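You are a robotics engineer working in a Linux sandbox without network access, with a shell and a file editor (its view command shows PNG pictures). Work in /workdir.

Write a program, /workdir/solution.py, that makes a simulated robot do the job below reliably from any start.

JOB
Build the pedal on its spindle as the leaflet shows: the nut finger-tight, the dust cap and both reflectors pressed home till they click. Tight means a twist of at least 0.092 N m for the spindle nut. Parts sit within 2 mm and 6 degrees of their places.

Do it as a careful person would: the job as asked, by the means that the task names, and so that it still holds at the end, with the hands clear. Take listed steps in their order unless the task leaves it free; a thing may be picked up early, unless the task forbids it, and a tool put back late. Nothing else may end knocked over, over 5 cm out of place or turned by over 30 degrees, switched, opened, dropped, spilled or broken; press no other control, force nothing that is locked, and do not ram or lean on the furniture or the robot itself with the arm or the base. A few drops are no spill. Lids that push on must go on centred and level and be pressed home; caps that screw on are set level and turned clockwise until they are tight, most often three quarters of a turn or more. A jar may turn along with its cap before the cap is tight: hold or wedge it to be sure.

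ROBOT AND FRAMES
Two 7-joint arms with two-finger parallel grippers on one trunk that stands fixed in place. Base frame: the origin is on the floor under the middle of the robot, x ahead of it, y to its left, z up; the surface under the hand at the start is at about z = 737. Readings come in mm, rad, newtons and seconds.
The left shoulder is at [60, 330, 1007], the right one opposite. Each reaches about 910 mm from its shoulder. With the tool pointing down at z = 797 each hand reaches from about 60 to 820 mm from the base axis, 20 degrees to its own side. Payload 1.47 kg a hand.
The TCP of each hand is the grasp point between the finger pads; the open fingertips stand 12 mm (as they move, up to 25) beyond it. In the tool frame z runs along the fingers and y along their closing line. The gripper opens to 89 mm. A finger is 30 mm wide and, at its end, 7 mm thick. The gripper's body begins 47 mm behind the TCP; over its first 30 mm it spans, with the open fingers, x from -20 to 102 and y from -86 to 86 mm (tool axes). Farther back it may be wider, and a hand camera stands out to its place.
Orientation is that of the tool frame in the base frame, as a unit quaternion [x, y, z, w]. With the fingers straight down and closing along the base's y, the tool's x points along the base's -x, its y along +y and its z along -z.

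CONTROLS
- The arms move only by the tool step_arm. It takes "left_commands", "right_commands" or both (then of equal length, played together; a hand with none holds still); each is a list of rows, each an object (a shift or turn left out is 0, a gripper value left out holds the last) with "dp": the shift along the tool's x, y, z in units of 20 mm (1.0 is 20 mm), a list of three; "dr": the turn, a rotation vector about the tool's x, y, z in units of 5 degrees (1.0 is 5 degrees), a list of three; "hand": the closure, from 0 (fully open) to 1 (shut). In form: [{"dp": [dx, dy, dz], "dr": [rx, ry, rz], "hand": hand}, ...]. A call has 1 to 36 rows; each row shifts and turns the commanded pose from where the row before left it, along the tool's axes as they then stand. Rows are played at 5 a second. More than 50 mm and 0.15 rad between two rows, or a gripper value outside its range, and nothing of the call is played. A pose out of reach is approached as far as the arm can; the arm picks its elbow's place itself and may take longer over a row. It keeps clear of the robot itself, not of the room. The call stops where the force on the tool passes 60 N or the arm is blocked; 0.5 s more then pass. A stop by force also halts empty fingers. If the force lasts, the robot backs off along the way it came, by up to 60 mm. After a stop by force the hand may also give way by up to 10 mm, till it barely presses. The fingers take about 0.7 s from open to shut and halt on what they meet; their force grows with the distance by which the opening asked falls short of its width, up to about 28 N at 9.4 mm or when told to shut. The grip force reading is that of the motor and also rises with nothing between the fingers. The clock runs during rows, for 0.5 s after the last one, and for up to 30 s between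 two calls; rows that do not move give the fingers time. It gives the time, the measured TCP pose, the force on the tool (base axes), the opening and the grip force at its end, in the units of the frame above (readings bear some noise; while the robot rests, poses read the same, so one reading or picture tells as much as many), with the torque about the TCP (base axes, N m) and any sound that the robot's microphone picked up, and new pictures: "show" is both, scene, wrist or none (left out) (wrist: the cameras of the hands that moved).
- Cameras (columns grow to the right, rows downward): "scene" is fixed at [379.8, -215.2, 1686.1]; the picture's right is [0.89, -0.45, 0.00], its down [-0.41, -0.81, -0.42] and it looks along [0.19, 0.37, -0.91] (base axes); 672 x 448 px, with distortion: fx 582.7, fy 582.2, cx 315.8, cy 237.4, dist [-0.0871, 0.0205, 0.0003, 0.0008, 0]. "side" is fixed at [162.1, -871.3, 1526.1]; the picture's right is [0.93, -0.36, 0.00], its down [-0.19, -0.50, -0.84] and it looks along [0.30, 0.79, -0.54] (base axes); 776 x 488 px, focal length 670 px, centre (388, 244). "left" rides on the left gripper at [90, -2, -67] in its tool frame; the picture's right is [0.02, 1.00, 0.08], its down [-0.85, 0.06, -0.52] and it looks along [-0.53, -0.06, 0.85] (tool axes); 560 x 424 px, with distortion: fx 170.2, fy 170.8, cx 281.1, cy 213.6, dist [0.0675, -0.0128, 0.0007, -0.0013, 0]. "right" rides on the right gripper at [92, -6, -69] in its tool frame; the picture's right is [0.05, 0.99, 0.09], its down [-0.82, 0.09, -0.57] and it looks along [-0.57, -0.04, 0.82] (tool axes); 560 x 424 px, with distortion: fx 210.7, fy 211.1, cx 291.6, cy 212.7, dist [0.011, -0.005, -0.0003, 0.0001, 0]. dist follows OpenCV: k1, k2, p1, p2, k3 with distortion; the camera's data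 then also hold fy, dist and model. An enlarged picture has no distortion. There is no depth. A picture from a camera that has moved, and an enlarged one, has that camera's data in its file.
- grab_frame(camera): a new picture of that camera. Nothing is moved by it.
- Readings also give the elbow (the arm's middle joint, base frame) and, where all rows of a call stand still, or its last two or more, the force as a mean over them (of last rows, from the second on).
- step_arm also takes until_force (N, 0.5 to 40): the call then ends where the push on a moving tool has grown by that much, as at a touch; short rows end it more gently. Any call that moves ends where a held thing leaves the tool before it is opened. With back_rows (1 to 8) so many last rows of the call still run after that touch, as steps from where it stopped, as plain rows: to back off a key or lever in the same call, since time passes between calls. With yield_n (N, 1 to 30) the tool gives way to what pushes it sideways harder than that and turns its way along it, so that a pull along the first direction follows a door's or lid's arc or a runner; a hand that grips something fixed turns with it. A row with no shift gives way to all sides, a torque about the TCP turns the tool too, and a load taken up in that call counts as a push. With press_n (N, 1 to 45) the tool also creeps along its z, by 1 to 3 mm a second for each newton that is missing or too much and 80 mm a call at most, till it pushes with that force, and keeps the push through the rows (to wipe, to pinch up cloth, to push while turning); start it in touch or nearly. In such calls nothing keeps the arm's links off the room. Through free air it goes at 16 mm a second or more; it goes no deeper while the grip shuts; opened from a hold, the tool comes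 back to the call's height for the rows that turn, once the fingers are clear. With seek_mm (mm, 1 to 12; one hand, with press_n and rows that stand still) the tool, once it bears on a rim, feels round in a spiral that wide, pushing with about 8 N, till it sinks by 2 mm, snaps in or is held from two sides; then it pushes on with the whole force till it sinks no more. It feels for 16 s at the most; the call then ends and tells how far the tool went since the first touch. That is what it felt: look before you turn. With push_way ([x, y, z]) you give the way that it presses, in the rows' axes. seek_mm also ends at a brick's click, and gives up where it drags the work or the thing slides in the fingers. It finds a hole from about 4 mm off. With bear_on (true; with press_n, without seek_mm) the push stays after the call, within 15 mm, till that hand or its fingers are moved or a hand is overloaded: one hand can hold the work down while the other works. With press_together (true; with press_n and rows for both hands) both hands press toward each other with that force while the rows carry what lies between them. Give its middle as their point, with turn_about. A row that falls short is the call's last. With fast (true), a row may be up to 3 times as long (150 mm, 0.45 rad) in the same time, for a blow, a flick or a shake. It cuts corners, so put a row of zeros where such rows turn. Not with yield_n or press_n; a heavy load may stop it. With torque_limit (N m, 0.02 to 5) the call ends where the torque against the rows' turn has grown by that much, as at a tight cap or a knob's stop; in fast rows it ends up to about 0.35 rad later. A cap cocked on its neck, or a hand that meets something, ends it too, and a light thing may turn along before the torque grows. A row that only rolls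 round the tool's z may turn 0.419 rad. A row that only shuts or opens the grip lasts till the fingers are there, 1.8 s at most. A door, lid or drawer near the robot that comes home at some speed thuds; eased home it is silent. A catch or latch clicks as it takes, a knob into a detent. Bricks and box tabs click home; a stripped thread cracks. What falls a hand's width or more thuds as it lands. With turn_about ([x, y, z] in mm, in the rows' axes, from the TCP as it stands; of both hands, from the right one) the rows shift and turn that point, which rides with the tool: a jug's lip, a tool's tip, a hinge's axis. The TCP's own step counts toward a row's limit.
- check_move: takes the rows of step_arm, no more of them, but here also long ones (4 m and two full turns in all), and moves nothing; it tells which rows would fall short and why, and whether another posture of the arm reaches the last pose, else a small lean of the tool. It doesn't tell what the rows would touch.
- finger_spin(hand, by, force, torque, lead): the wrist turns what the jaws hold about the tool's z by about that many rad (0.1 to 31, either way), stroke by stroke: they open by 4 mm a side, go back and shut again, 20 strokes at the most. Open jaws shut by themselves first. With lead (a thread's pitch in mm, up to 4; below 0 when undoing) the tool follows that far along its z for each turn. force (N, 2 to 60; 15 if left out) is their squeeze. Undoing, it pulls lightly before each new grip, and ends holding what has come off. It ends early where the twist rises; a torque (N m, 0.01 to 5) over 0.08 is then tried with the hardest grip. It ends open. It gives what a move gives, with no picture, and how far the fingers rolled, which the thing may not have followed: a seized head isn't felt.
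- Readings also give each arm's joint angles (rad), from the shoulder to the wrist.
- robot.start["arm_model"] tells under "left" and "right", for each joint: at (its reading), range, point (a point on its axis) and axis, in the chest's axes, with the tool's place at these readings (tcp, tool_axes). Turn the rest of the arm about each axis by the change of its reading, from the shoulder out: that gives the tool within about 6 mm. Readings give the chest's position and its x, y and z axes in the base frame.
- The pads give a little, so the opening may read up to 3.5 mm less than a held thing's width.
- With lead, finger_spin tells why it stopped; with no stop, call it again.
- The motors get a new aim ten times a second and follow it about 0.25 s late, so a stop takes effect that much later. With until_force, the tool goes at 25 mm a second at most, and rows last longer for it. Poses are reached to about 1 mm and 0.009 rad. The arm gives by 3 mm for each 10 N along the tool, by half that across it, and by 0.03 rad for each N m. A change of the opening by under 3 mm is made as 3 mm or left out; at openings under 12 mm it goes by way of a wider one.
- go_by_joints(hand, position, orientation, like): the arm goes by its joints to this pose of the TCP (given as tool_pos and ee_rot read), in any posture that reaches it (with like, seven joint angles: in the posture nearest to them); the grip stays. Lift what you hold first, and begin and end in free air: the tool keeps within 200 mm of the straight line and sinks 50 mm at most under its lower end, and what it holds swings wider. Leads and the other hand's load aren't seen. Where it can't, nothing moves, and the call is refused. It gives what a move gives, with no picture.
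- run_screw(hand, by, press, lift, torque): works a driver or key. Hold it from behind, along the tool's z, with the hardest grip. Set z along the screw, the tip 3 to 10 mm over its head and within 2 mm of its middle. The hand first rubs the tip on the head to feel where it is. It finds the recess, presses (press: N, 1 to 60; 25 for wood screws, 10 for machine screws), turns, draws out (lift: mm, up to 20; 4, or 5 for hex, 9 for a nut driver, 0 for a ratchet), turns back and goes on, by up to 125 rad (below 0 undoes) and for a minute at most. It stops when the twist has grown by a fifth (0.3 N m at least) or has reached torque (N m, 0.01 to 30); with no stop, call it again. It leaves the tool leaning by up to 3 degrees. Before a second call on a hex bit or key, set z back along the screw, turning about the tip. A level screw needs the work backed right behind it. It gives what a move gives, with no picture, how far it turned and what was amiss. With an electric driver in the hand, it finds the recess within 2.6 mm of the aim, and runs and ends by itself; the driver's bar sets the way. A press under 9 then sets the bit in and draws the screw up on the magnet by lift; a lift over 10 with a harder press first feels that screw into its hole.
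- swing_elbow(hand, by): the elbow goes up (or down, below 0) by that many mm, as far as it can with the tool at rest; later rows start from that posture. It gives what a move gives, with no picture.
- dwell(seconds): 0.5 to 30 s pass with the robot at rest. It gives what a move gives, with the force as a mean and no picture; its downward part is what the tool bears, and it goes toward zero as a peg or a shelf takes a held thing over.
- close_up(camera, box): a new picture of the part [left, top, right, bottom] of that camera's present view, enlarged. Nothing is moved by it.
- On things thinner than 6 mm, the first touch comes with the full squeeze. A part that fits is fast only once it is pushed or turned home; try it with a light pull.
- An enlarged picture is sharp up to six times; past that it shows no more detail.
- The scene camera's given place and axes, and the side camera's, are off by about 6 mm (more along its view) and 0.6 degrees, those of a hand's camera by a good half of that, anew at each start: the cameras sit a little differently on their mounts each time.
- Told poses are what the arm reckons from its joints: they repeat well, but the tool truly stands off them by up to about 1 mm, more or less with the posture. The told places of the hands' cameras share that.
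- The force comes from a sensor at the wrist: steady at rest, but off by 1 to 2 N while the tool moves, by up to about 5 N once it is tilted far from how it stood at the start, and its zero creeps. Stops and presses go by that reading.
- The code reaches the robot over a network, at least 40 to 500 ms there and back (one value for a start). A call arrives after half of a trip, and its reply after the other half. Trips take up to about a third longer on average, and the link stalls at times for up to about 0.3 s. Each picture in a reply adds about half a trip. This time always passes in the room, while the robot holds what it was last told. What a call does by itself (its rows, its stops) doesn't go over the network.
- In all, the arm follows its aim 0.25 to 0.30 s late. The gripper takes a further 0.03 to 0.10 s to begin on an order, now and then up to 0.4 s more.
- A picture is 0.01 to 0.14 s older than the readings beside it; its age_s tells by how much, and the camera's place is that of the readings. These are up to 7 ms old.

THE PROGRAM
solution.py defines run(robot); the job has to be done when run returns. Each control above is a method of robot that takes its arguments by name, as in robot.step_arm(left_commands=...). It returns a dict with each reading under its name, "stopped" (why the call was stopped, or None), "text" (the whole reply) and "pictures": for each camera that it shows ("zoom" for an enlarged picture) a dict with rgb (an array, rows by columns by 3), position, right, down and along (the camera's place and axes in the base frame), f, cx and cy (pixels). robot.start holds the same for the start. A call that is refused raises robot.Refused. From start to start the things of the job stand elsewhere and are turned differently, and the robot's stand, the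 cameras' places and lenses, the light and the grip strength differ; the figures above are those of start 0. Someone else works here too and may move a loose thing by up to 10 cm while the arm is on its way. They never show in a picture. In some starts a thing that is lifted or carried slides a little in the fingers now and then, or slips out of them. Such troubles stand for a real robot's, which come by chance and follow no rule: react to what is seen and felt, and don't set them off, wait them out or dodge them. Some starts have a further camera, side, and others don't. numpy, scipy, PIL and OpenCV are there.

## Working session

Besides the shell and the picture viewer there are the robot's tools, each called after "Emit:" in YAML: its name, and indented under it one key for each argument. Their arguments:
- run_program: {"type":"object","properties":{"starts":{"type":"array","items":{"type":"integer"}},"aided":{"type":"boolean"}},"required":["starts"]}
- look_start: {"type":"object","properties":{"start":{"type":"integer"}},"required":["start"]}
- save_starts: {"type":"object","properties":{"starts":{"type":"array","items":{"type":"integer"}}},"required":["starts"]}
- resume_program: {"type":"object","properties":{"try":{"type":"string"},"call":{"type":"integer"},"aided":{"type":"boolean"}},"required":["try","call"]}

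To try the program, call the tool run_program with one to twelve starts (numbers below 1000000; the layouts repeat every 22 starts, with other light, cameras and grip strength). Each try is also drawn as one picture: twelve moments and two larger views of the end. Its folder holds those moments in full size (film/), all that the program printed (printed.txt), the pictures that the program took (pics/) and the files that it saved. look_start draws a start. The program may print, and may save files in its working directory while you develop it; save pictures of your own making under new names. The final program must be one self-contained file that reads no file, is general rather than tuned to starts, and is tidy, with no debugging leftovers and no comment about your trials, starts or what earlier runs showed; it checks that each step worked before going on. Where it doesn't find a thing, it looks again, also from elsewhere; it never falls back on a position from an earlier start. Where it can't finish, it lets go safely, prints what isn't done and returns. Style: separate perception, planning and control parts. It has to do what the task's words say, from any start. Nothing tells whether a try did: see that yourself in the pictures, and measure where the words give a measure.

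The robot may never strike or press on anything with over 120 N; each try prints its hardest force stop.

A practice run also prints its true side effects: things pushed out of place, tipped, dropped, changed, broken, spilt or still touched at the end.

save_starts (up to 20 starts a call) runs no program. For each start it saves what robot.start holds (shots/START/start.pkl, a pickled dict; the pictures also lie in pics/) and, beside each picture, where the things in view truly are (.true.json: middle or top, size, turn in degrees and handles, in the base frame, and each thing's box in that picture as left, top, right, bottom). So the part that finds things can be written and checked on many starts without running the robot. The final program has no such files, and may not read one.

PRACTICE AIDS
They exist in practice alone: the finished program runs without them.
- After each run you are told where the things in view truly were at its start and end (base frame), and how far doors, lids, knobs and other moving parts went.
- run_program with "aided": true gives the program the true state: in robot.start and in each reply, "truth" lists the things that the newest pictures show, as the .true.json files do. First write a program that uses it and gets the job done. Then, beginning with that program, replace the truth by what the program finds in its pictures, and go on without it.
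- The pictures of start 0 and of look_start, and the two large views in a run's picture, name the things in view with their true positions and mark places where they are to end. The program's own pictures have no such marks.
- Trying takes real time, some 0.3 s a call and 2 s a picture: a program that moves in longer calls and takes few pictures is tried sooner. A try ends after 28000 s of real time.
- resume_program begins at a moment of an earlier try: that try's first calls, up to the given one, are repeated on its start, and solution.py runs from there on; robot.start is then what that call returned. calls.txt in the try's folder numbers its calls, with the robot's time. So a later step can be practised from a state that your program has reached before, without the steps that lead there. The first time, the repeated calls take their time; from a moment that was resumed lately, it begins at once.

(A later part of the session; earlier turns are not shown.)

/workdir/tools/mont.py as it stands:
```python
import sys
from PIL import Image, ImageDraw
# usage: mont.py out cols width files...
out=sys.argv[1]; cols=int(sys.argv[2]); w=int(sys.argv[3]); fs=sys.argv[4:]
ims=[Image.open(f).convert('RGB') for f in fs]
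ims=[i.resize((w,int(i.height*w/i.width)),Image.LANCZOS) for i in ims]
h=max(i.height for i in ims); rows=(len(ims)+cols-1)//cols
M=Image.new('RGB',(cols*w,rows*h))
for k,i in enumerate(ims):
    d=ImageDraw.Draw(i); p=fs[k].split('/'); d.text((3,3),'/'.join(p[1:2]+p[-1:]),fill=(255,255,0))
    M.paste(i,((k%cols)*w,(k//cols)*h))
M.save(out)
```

View /tmp/m.png

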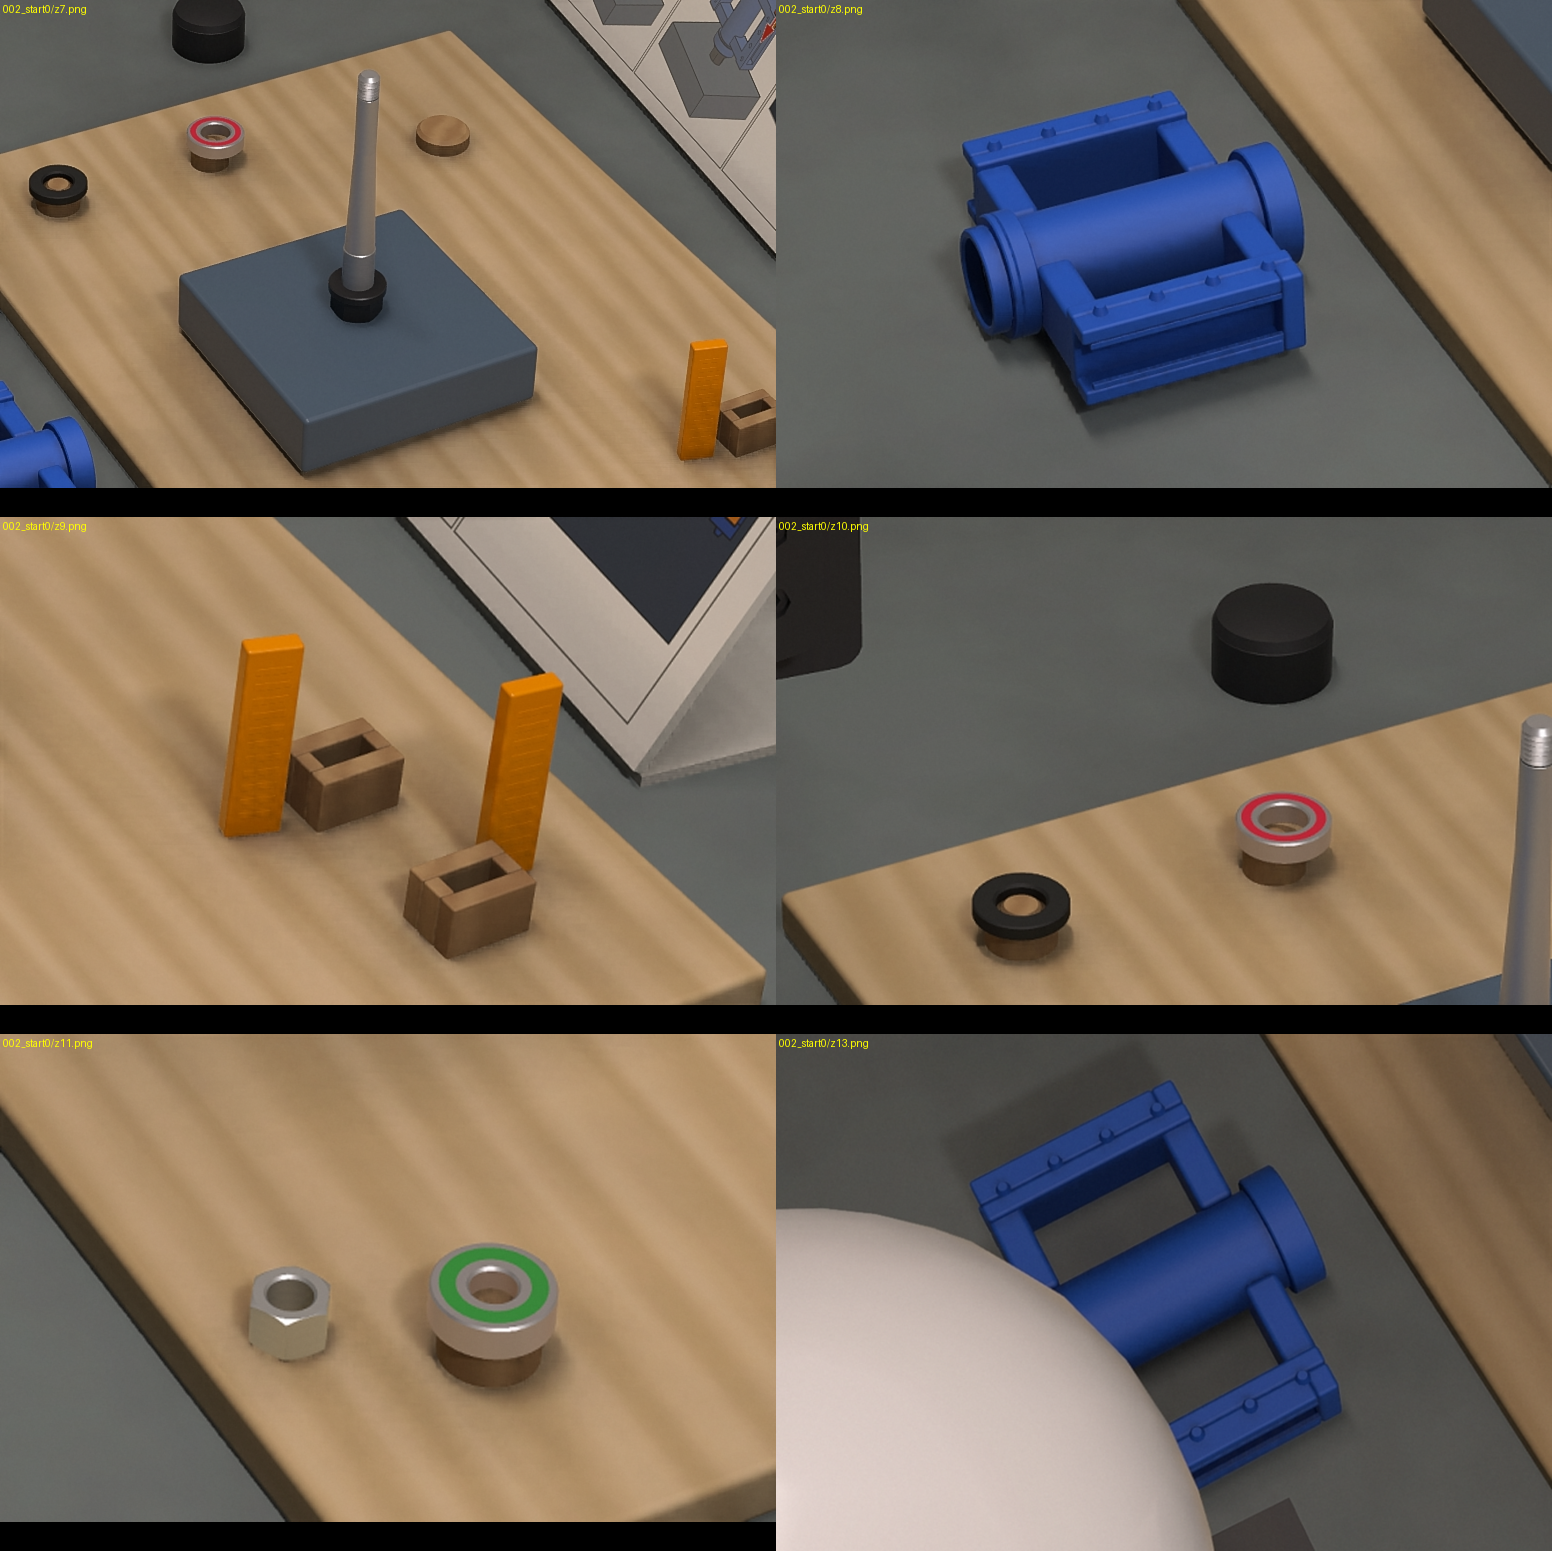

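```bash
cd /workdir; python3 tools/mont.py /tmp/m.png 3 672 shots/{1,2,3,4,5,6,7,8,9}/pics/000_scene.png; python3 tools/mont.py /tmp/m2.png 3 672 shots/{10,11,12,13,14,15,16,17,18,19}/pics/000_scene.png
python3 - <<'EOF'
import json,glob,pickle
for s in range(20):
    T={}
    for f in sorted(glob.glob(f'shots/{s}/pics/*.true.json')):
        for t in json.load(open(f))['things']:
            T[(t['name'],tuple(t['centre']))]=t
    st=pickle.load(open(f'shots/{s}/start.pkl','rb'))
    print('---',s,list(st['pictures']), st['pictures']['scene']['position'], st['left_tool_pos'], st['right_tool_pos'])
    for k in sorted(T):
        t=T[k]; print('  ',t['name'][:14].ljust(14),[int(x) for x in t['centre']],[int(x) for x in t['size']],int(t['yaw']),t['tilt'],[int(x) for x in t['foot_top_z']])
EOF
```

```text
--- 0 ['scene', 'right', 'left', 'side'] [ 379.8 -215.2 1686.1] [408.8, 217.7, 1065.4] [360.7, -152.2, 1091.1]
   dust cap       [640, 265, 748] [32, 32, 21] -144 0 [737, 758]
   green sealed b [560, -131, 761] [22, 22, 7] 94 0 [757, 764]
   pedal board    [630, 22, 750] [379, 259, 26] -84 0 [737, 763]
   pedal body     [441, -2, 753] [92, 32, 82] -88 90 [732, 774]
   pedal reflecto [696, -73, 775] [5, 13, 52] 80 0 [749, 801]
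   pedal reflecto [741, -105, 775] [5, 13, 52] -92 0 [749, 801]
   pedal seal     [530, 157, 759] [24, 24, 4] 93 0 [757, 761]
   red sealed bea [603, 165, 760] [24, 24, 6] 95 0 [757, 763]
   spindle block  [600, 19, 815] [100, 100, 133] -84 0 [749, 882]
   spindle nut    [530, -114, 754] [15, 13, 9] -59 0 [749, 758]
--- 1 ['scene', 'right', 'left', 'side'] [ 324.4  405.6 2014.5] [429.7, 171.1, 1051.4] [429.1, -171.9, 1016.2]
   dust cap       [508, -80, 754] [32, 32, 21] -70 0 [744, 764]
   green sealed b [689, 165, 767] [22, 22, 7] -83 0 [763, 770]
   pedal board    [681, 20, 756] [379, 259, 26] -99 0 [743, 769]
   pedal body     [524, 180, 784] [92, 32, 82] 14 0 [744, 825]
   pedal reflecto [736, -107, 781] [5, 13, 52] 90 0 [755, 807]
   pedal reflecto [741, -152, 781] [5, 13, 52] 83 0 [755, 807]
   pedal seal     [574, -111, 765] [24, 24, 4] 91 0 [763, 767]
   red sealed bea [621, 176, 766] [24, 24, 6] 74 0 [763, 769]
   spindle block  [651, 25, 822] [100, 100, 133] -99 0 [755, 888]
   spindle nut    [784, -33, 760] [15, 13, 9] -89 0 [755, 764]
--- 2 ['scene', 'right', 'left', 'side'] [ 290.1  100.9 1680.8] [386.6, 253.9, 1091.1] [427.9, -175.5, 1053.6]
   dust cap       [516, 159, 747] [32, 32, 21] 60 0 [737, 757]
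   green sealed b [603, -141, 760] [22, 22, 7] 87 0 [756, 763]
   pedal board    [688, 0, 750] [373, 255, 26] -91 0 [737, 762]
   pedal body     [616, 237, 777] [91, 31, 81] -144 0 [737, 817]
   pedal reflecto [754, -125, 774] [5, 13, 51] 80 0 [749, 800]
   pedal reflecto [759, -168, 774] [5, 13, 51] 72 0 [749, 800]
   pedal seal     [673, 143, 758] [24, 24, 4] 71 0 [756, 760]
   red sealed bea [606, 143, 759] [24, 24, 6] -91 0 [756, 762]
   spindle block  [659, 1, 814] [98, 98, 131] -91 0 [749, 879]
   spindle nut    [518, 87, 741] [15, 13, 9] 93 0 [737, 746]
--- 3 ['scene', 'right', 'left', 'side'] [ 408.2 -151.3 1745.2] [371.1, 125.0, 1094.9] [416.9, -201.6, 1023.7]
   dust cap       [721, -54, 757] [30, 30, 20] -51 0 [747, 767]
   green sealed b [586, -210, 758] [21, 21, 7] -65 0 [755, 761]
   pedal board    [647, -66, 748] [354, 242, 24] -82 0 [736, 760]
   pedal body     [475, 119, 774] [86, 30, 76] 155 0 [736, 813]
   pedal reflecto [723, -135, 772] [5, 12, 48] 88 0 [747, 796]
   pedal reflecto [750, -214, 772] [5, 12, 48] 86 0 [747, 796]
   pedal seal     [550, 58, 757] [22, 22, 4] 88 0 [755, 759]
   red sealed bea [616, 65, 758] [22, 22, 6] -98 0 [755, 760]
   spindle block  [619, -69, 809] [93, 93, 124] -82 0 [747, 871]
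   spindle nut    [674, 19, 752] [14, 12, 8] -121 0 [747, 756]
--- 4 ['scene', 'right', 'left', 'side'] [ 429.3 -240.  1675.1] [359.1, 156.6, 1101.9] [566.0, -280.8, 1000.0]
   dust cap       [644, 140, 756] [31, 31, 20] 137 0 [746, 766]
   green sealed b [559, -178, 757] [21, 21, 7] 89 0 [754, 760]
   pedal board    [647, -42, 747] [365, 250, 25] -93 0 [734, 759]
   pedal body     [816, 156, 750] [89, 31, 79] -74 90 [730, 770]
   pedal reflecto [716, -207, 771] [5, 12, 50] 113 0 [746, 796]
   pedal reflecto [730, -159, 771] [5, 12, 50] 82 0 [746, 796]
   pedal seal     [573, 102, 755] [23, 23, 4] 98 0 [754, 757]
   red sealed bea [642, 99, 756] [23, 23, 6] 65 3 [753, 760]
   spindle block  [619, -41, 810] [96, 96, 128] -93 0 [746, 874]
   spindle nut    [648, -135, 750] [14, 12, 9] -100 0 [746, 754]
--- 5 ['scene', 'right', 'left', 'side'] [ 317.4  114.7 1722.6] [429.4, 238.7, 1083.9] [369.3, -129.2, 1097.4]
   dust cap       [632, -152, 758] [30, 30, 19] 67 0 [749, 768]
   green sealed b [630, 201, 770] [20, 20, 6] 90 0 [767, 774]
   pedal board    [647, 67, 761] [352, 241, 24] -89 0 [748, 773]
   pedal body     [738, -156, 787] [86, 30, 76] -108 0 [748, 825]
   pedal reflecto [718, -38, 784] [5, 12, 48] 97 0 [760, 808]
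   pedal reflecto [724, -70, 784] [5, 12, 48] 91 0 [760, 808]
   pedal seal     [571, -69, 769] [22, 22, 4] 76 0 [767, 771]
   red sealed bea [566, 199, 770] [22, 22, 6] 70 0 [767, 773]
   spindle block  [619, 66, 821] [93, 93, 123] -89 0 [760, 883]
   spindle nut    [614, 226, 764] [14, 12, 8] -61 0 [760, 768]
--- 6 ['scene', 'right', 'left', 'side'] [ 423.6  -39.7 1701. ] [397.2, 341.2, 1112.0] [459.1, -59.5, 1032.6]
   dust cap       [743, 286, 771] [31, 31, 20] 77 0 [761, 781]
   green sealed b [605, 315, 772] [21, 21, 7] 107 0 [768, 775]
   pedal board    [628, 179, 762] [360, 246, 25] -87 0 [749, 774]
   pedal body     [602, 356, 799] [87, 30, 78] 7 0 [761, 838]
   pedal reflecto [693, 33, 785] [5, 12, 49] 107 0 [761, 810]
   pedal reflecto [693, 83, 785] [5, 12, 49] 94 0 [761, 810]
   pedal seal     [556, 37, 770] [23, 23, 4] -82 0 [768, 772]
   red sealed bea [540, 311, 771] [23, 23, 6] -85 0 [768, 774]
   spindle block  [600, 177, 824] [95, 95, 126] -87 0 [761, 887]
   spindle nut    [668, 47, 765] [14, 12, 9] -36 0 [761, 769]
--- 7 ['scene', 'right', 'left', 'side'] [ 425.2 -113.1 1719.3] [374.5, 115.2, 1068.4] [451.6, -260.8, 1007.1]
   dust cap       [514, -107, 759] [31, 31, 20] 66 0 [748, 769]
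   green sealed b [654, 76, 771] [21, 21, 7] -71 0 [768, 774]
   pedal board    [670, -64, 761] [367, 251, 25] -89 0 [748, 774]
   pedal body     [559, 157, 788] [89, 31, 79] 24 0 [748, 828]
   pedal reflecto [727, -168, 785] [5, 13, 50] 93 0 [760, 810]
   pedal reflecto [745, -223, 785] [5, 13, 50] -78 0 [760, 810]
   pedal seal     [587, 75, 770] [23, 23, 4] 107 0 [768, 772]
   red sealed bea [590, -205, 771] [23, 23, 6] -80 0 [768, 774]
   spindle block  [642, -64, 824] [97, 97, 129] -89 0 [760, 889]
   spindle nut    [634, -289, 753] [15, 13, 9] -50 0 [748, 757]
--- 8 ['scene', 'right', 'left', 'side'] [ 391.2   41.7 1713.5] [389.2, 41.3, 1092.7] [378.1, -266.8, 1081.8]
   dust cap       [524, -29, 757] [32, 32, 21] -19 0 [746, 767]
   green sealed b [624, 55, 758] [22, 22, 7] -79 0 [754, 761]
   pedal body     [746, -18, 787] [91, 32, 81] 32 0 [746, 828]
   pedal reflecto [722, -211, 772] [5, 13, 51] 110 0 [746, 798]
   pedal reflecto [751, -160, 772] [5, 13, 51] 110 0 [746, 798]
   pedal seal     [576, -236, 756] [24, 24, 4] -101 0 [754, 758]
   red sealed bea [555, 50, 757] [24, 24, 6] -77 0 [754, 760]
   spindle block  [620, -90, 812] [99, 99, 132] -86 0 [746, 878]
   spindle nut    [487, -139, 739] [15, 13, 9] 74 0 [734, 743]
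--- 9 ['scene', 'right', 'left', 'side'] [ 422.9  -62.8 1745.3] [452.0, 274.4, 1014.7] [444.4, -129.2, 1027.4]
   dust cap       [842, 65, 741] [30, 30, 20] 37 0 [731, 751]
   green sealed b [655, 108, 753] [20, 20, 7] -89 0 [750, 756]
   pedal board    [669, -27, 743] [354, 242, 24] -90 0 [731, 755]
   pedal body     [669, 207, 769] [86, 30, 76] -129 0 [731, 807]
   pedal reflecto [732, -189, 766] [5, 12, 48] 83 0 [742, 791]
   pedal reflecto [738, -100, 766] [5, 12, 48] -94 0 [742, 791]
   pedal seal     [590, 107, 752] [22, 22, 4] 96 0 [750, 753]
   red sealed bea [589, -162, 753] [22, 22, 6] -89 0 [750, 755]
   spindle block  [641, -27, 804] [93, 93, 124] -90 0 [742, 866]
   spindle nut    [504, 133, 735] [14, 12, 8] -42 0 [731, 739]
--- 10 ['scene', 'right', 'left', 'side'] [ 381.1 -136.1 1718.8] [425.6, 180.4, 1046.8] [363.8, -144.7, 1100.6]
   dust cap       [640, 176, 760] [32, 32, 21] -145 0 [749, 770]
   green sealed b [618, 209, 761] [22, 22, 7] -95 0 [757, 764]
   pedal board    [631, 66, 750] [373, 255, 26] -91 0 [737, 763]
   pedal body     [470, 80, 778] [91, 31, 81] -24 0 [737, 818]
   pedal reflecto [711, -64, 775] [5, 13, 51] 113 0 [749, 800]
   pedal reflecto [715, -12, 775] [5, 13, 51] 98 0 [749, 800]
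   pedal seal     [550, 209, 759] [24, 24, 4] -91 0 [757, 761]
   red sealed bea [546, -75, 760] [24, 24, 6] 89 0 [757, 763]
   spindle block  [602, 66, 815] [98, 98, 131] -91 0 [749, 880]
   spindle nut    [537, -184, 742] [15, 13, 9] 121 0 [737, 746]
--- 11 ['scene', 'right', 'left', 'side'] [ 413.6   57.9 1734.1] [369.0, 132.3, 1075.1] [423.7, -185.9, 1031.1]
   dust cap       [488, 128, 758] [32, 32, 20] 150 0 [747, 768]
   green sealed b [664, 147, 770] [21, 21, 7] 63 0 [767, 774]
   pedal board    [632, 8, 760] [370, 253, 25] -109 0 [747, 773]
   pedal body     [696, -64, 799] [90, 31, 80] 113 0 [759, 839]
   pedal reflecto [641, -142, 784] [5, 13, 51] 81 0 [759, 810]
   pedal reflecto [653, -119, 784] [5, 13, 51] 70 0 [759, 810]
   pedal seal     [508, -100, 769] [23, 23, 4] 90 0 [767, 771]
   red sealed bea [600, 169, 770] [23, 23, 6] 83 0 [767, 773]
   spindle block  [604, 18, 824] [97, 97, 130] -109 0 [759, 889]
   spindle nut    [766, 86, 763] [15, 13, 9] 81 0 [759, 768]
--- 12 ['scene', 'right', 'left', 'side'] [ 372.9  -76.7 1654.9] [475.4, 244.1, 997.5] [380.9, -90.1, 1079.9]
   dust cap       [628, -154, 756] [32, 32, 21] -167 0 [745, 766]
   green sealed b [547, -107, 757] [22, 22, 7] -116 0 [753, 760]
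   pedal board    [656, 19, 746] [377, 258, 26] -101 0 [734, 759]
   pedal body     [757, 169, 786] [92, 32, 81] 48 0 [745, 827]
   pedal reflecto [688, -146, 771] [5, 13, 52] -91 0 [745, 797]
   pedal reflecto [696, -95, 771] [5, 13, 52] 96 0 [745, 797]
   pedal seal     [599, 176, 756] [24, 24, 4] 81 4 [753, 759]
   red sealed bea [666, 163, 756] [24, 24, 6] -83 0 [753, 759]
   spindle block  [627, 24, 811] [99, 99, 132] -101 0 [745, 877]
   spindle nut    [699, 119, 750] [15, 13, 9] -111 0 [745, 754]
--- 13 ['scene', 'right', 'left', 'side'] [ 372.5  -80.5 1663.7] [456.3, 284.9, 1003.0] [382.7, -79.6, 1077.6]
   dust cap       [547, 119, 756] [32, 32, 21] 20 0 [746, 767]
   green sealed b [630, 167, 757] [22, 22, 7] -74 0 [754, 761]
   pedal board    [627, 22, 747] [376, 257, 26] -97 0 [734, 760]
   pedal body     [723, 244, 775] [91, 32, 81] 130 0 [734, 815]
   pedal reflecto [677, -108, 772] [5, 13, 51] 65 0 [746, 797]
   pedal reflecto [692, -76, 772] [5, 13, 51] 76 0 [746, 797]
   pedal seal     [561, 173, 756] [24, 24, 4] -75 0 [754, 758]
   red sealed bea [527, -110, 757] [24, 24, 6] -80 0 [754, 760]
   spindle block  [598, 26, 812] [99, 99, 132] -97 0 [746, 878]
   spindle nut    [782, 21, 739] [15, 13, 9] -115 0 [734, 743]
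--- 14 ['scene', 'right', 'left', 'side'] [ 429.8   74.7 1709.8] [438.8, 147.4, 1022.3] [451.4, -206.9, 1002.4]
   dust cap       [787, 27, 752] [30, 30, 19] 96 0 [742, 761]
   green sealed b [595, -167, 764] [20, 20, 6] -96 0 [760, 767]
   pedal board    [652, -23, 754] [352, 241, 24] -81 0 [742, 766]
   pedal body     [660, 202, 780] [85, 30, 76] 178 0 [742, 818]
   pedal reflecto [715, -99, 777] [5, 12, 48] 116 0 [753, 801]
   pedal reflecto [764, -129, 777] [5, 12, 48] 111 0 [753, 801]
   pedal seal     [554, 98, 762] [22, 22, 4] -69 0 [760, 764]
   red sealed bea [620, 108, 763] [22, 22, 6] -70 0 [760, 766]
   spindle block  [624, -27, 814] [93, 93, 123] -81 0 [753, 876]
   spindle nut    [659, -232, 746] [14, 12, 8] 76 0 [742, 750]
--- 15 ['scene', 'right', 'left', 'side'] [ 398.4  112.  1688. ] [380.7, 89.6, 1076.3] [503.1, -301.0, 1011.4]
   dust cap       [523, 41, 771] [32, 32, 21] -33 0 [761, 782]
   green sealed b [551, 84, 772] [22, 22, 7] -87 0 [769, 776]
   pedal board    [644, -55, 762] [379, 259, 26] -87 0 [749, 775]
   pedal body     [731, 135, 802] [92, 32, 82] 134 0 [761, 843]
   pedal reflecto [724, -140, 787] [5, 13, 52] 89 0 [761, 813]
   pedal reflecto [743, -211, 787] [5, 13, 52] 78 0 [761, 813]
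   pedal seal     [567, -205, 771] [24, 24, 4] 58 0 [769, 773]
   red sealed bea [618, 88, 772] [24, 24, 6] -73 0 [769, 775]
   spindle block  [614, -57, 827] [100, 100, 133] -87 0 [761, 894]
   spindle nut    [807, -15, 753] [15, 13, 9] 7 0 [749, 758]
--- 16 ['scene', 'right', 'left', 'side'] [ 435.5   57.2 1748.7] [446.7, 122.0, 1052.5] [351.3, -172.4, 1100.3]
   dust cap       [527, 12, 763] [32, 32, 21] 105 0 [753, 773]
   green sealed b [614, 92, 764] [22, 22, 7] 112 0 [761, 768]
   pedal board    [648, -46, 754] [372, 255, 25] -82 0 [741, 767]
   pedal body     [559, 191, 781] [91, 31, 80] 94 0 [741, 821]
   pedal reflecto [739, -118, 778] [5, 13, 51] 97 0 [753, 804]
   pedal reflecto [756, -159, 778] [5, 13, 51] 115 0 [753, 804]
   pedal seal     [586, -199, 763] [24, 24, 4] -93 0 [761, 765]
   red sealed bea [545, 82, 764] [24, 24, 6] -103 0 [761, 767]
   spindle block  [619, -50, 818] [98, 98, 130] -82 0 [753, 883]
   spindle nut    [700, -178, 757] [15, 13, 9] -158 0 [753, 762]
--- 17 ['scene', 'right', 'left', 'side'] [ 211.3 -221.9 1785.1] [417.6, 200.7, 1050.0] [451.5, -667.2, 1019.3]
   dust cap       [711, -278, 744] [31, 31, 20] 80 0 [734, 754]
   green sealed b [585, -164, 757] [21, 21, 7] -107 0 [753, 760]
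   pedal body     [548, 107, 774] [89, 31, 79] 100 0 [734, 813]
   pedal reflecto [731, -145, 771] [5, 13, 50] 92 0 [746, 796]
   pedal reflecto [742, -222, 771] [5, 13, 50] 92 0 [746, 796]
   pedal seal     [645, 110, 755] [23, 23, 4] 99 0 [753, 757]
   red sealed bea [711, 98, 756] [23, 23, 6] -109 0 [753, 759]
   spindle nut    [778, 97, 750] [15, 13, 9] -72 0 [746, 754]
--- 18 ['scene', 'right', 'left', 'side'] [ 445.9  326.6 1640.7] [403.4, 226.5, 1059.7] [451.6, -100.9, 1038.3]
   dust cap       [576, -147, 745] [31, 31, 20] 58 0 [735, 755]
   green sealed b [667, 222, 757] [21, 21, 7] 83 0 [754, 761]
   pedal board    [663, 83, 747] [363, 249, 25] -98 0 [735, 760]
   pedal body     [791, 227, 785] [88, 31, 78] -101 0 [746, 825]
   pedal reflecto [707, -46, 771] [5, 12, 50] -107 0 [746, 796]
   pedal reflecto [713, -87, 771] [5, 12, 50] 93 0 [746, 796]
   pedal seal     [601, 231, 756] [23, 23, 4] -98 0 [754, 758]
   red sealed bea [565, -44, 757] [23, 23, 6] 113 0 [754, 760]
   spindle block  [635, 87, 810] [96, 96, 127] -98 0 [746, 873]
   spindle nut    [639, 184, 751] [14, 12, 9] -137 0 [746, 755]
--- 19 ['scene', 'right', 'left', 'side'] [ 389.4  171.7 1690.6] [379.1, 97.4, 1091.9] [394.0, -243.1, 1055.6]
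   dust cap       [825, -181, 748] [30, 30, 19] -125 0 [738, 757]
   green sealed b [665, 149, 760] [20, 20, 6] -96 0 [756, 763]
   pedal body     [639, -127, 787] [86, 30, 76] 160 0 [749, 825]
   pedal reflecto [715, -111, 773] [5, 12, 48] 77 0 [749, 797]
   pedal reflecto [741, -114, 773] [5, 12, 48] 93 0 [749, 797]
   pedal seal     [574, -112, 758] [22, 22, 4] -88 0 [756, 760]
   red sealed bea [599, 155, 759] [22, 22, 6] 73 0 [756, 762]
   spindle block  [638, 17, 811] [93, 93, 123] -96 0 [749, 872]
   spindle nut    [571, 47, 753] [14, 12, 8] 160 0 [749, 757]
```

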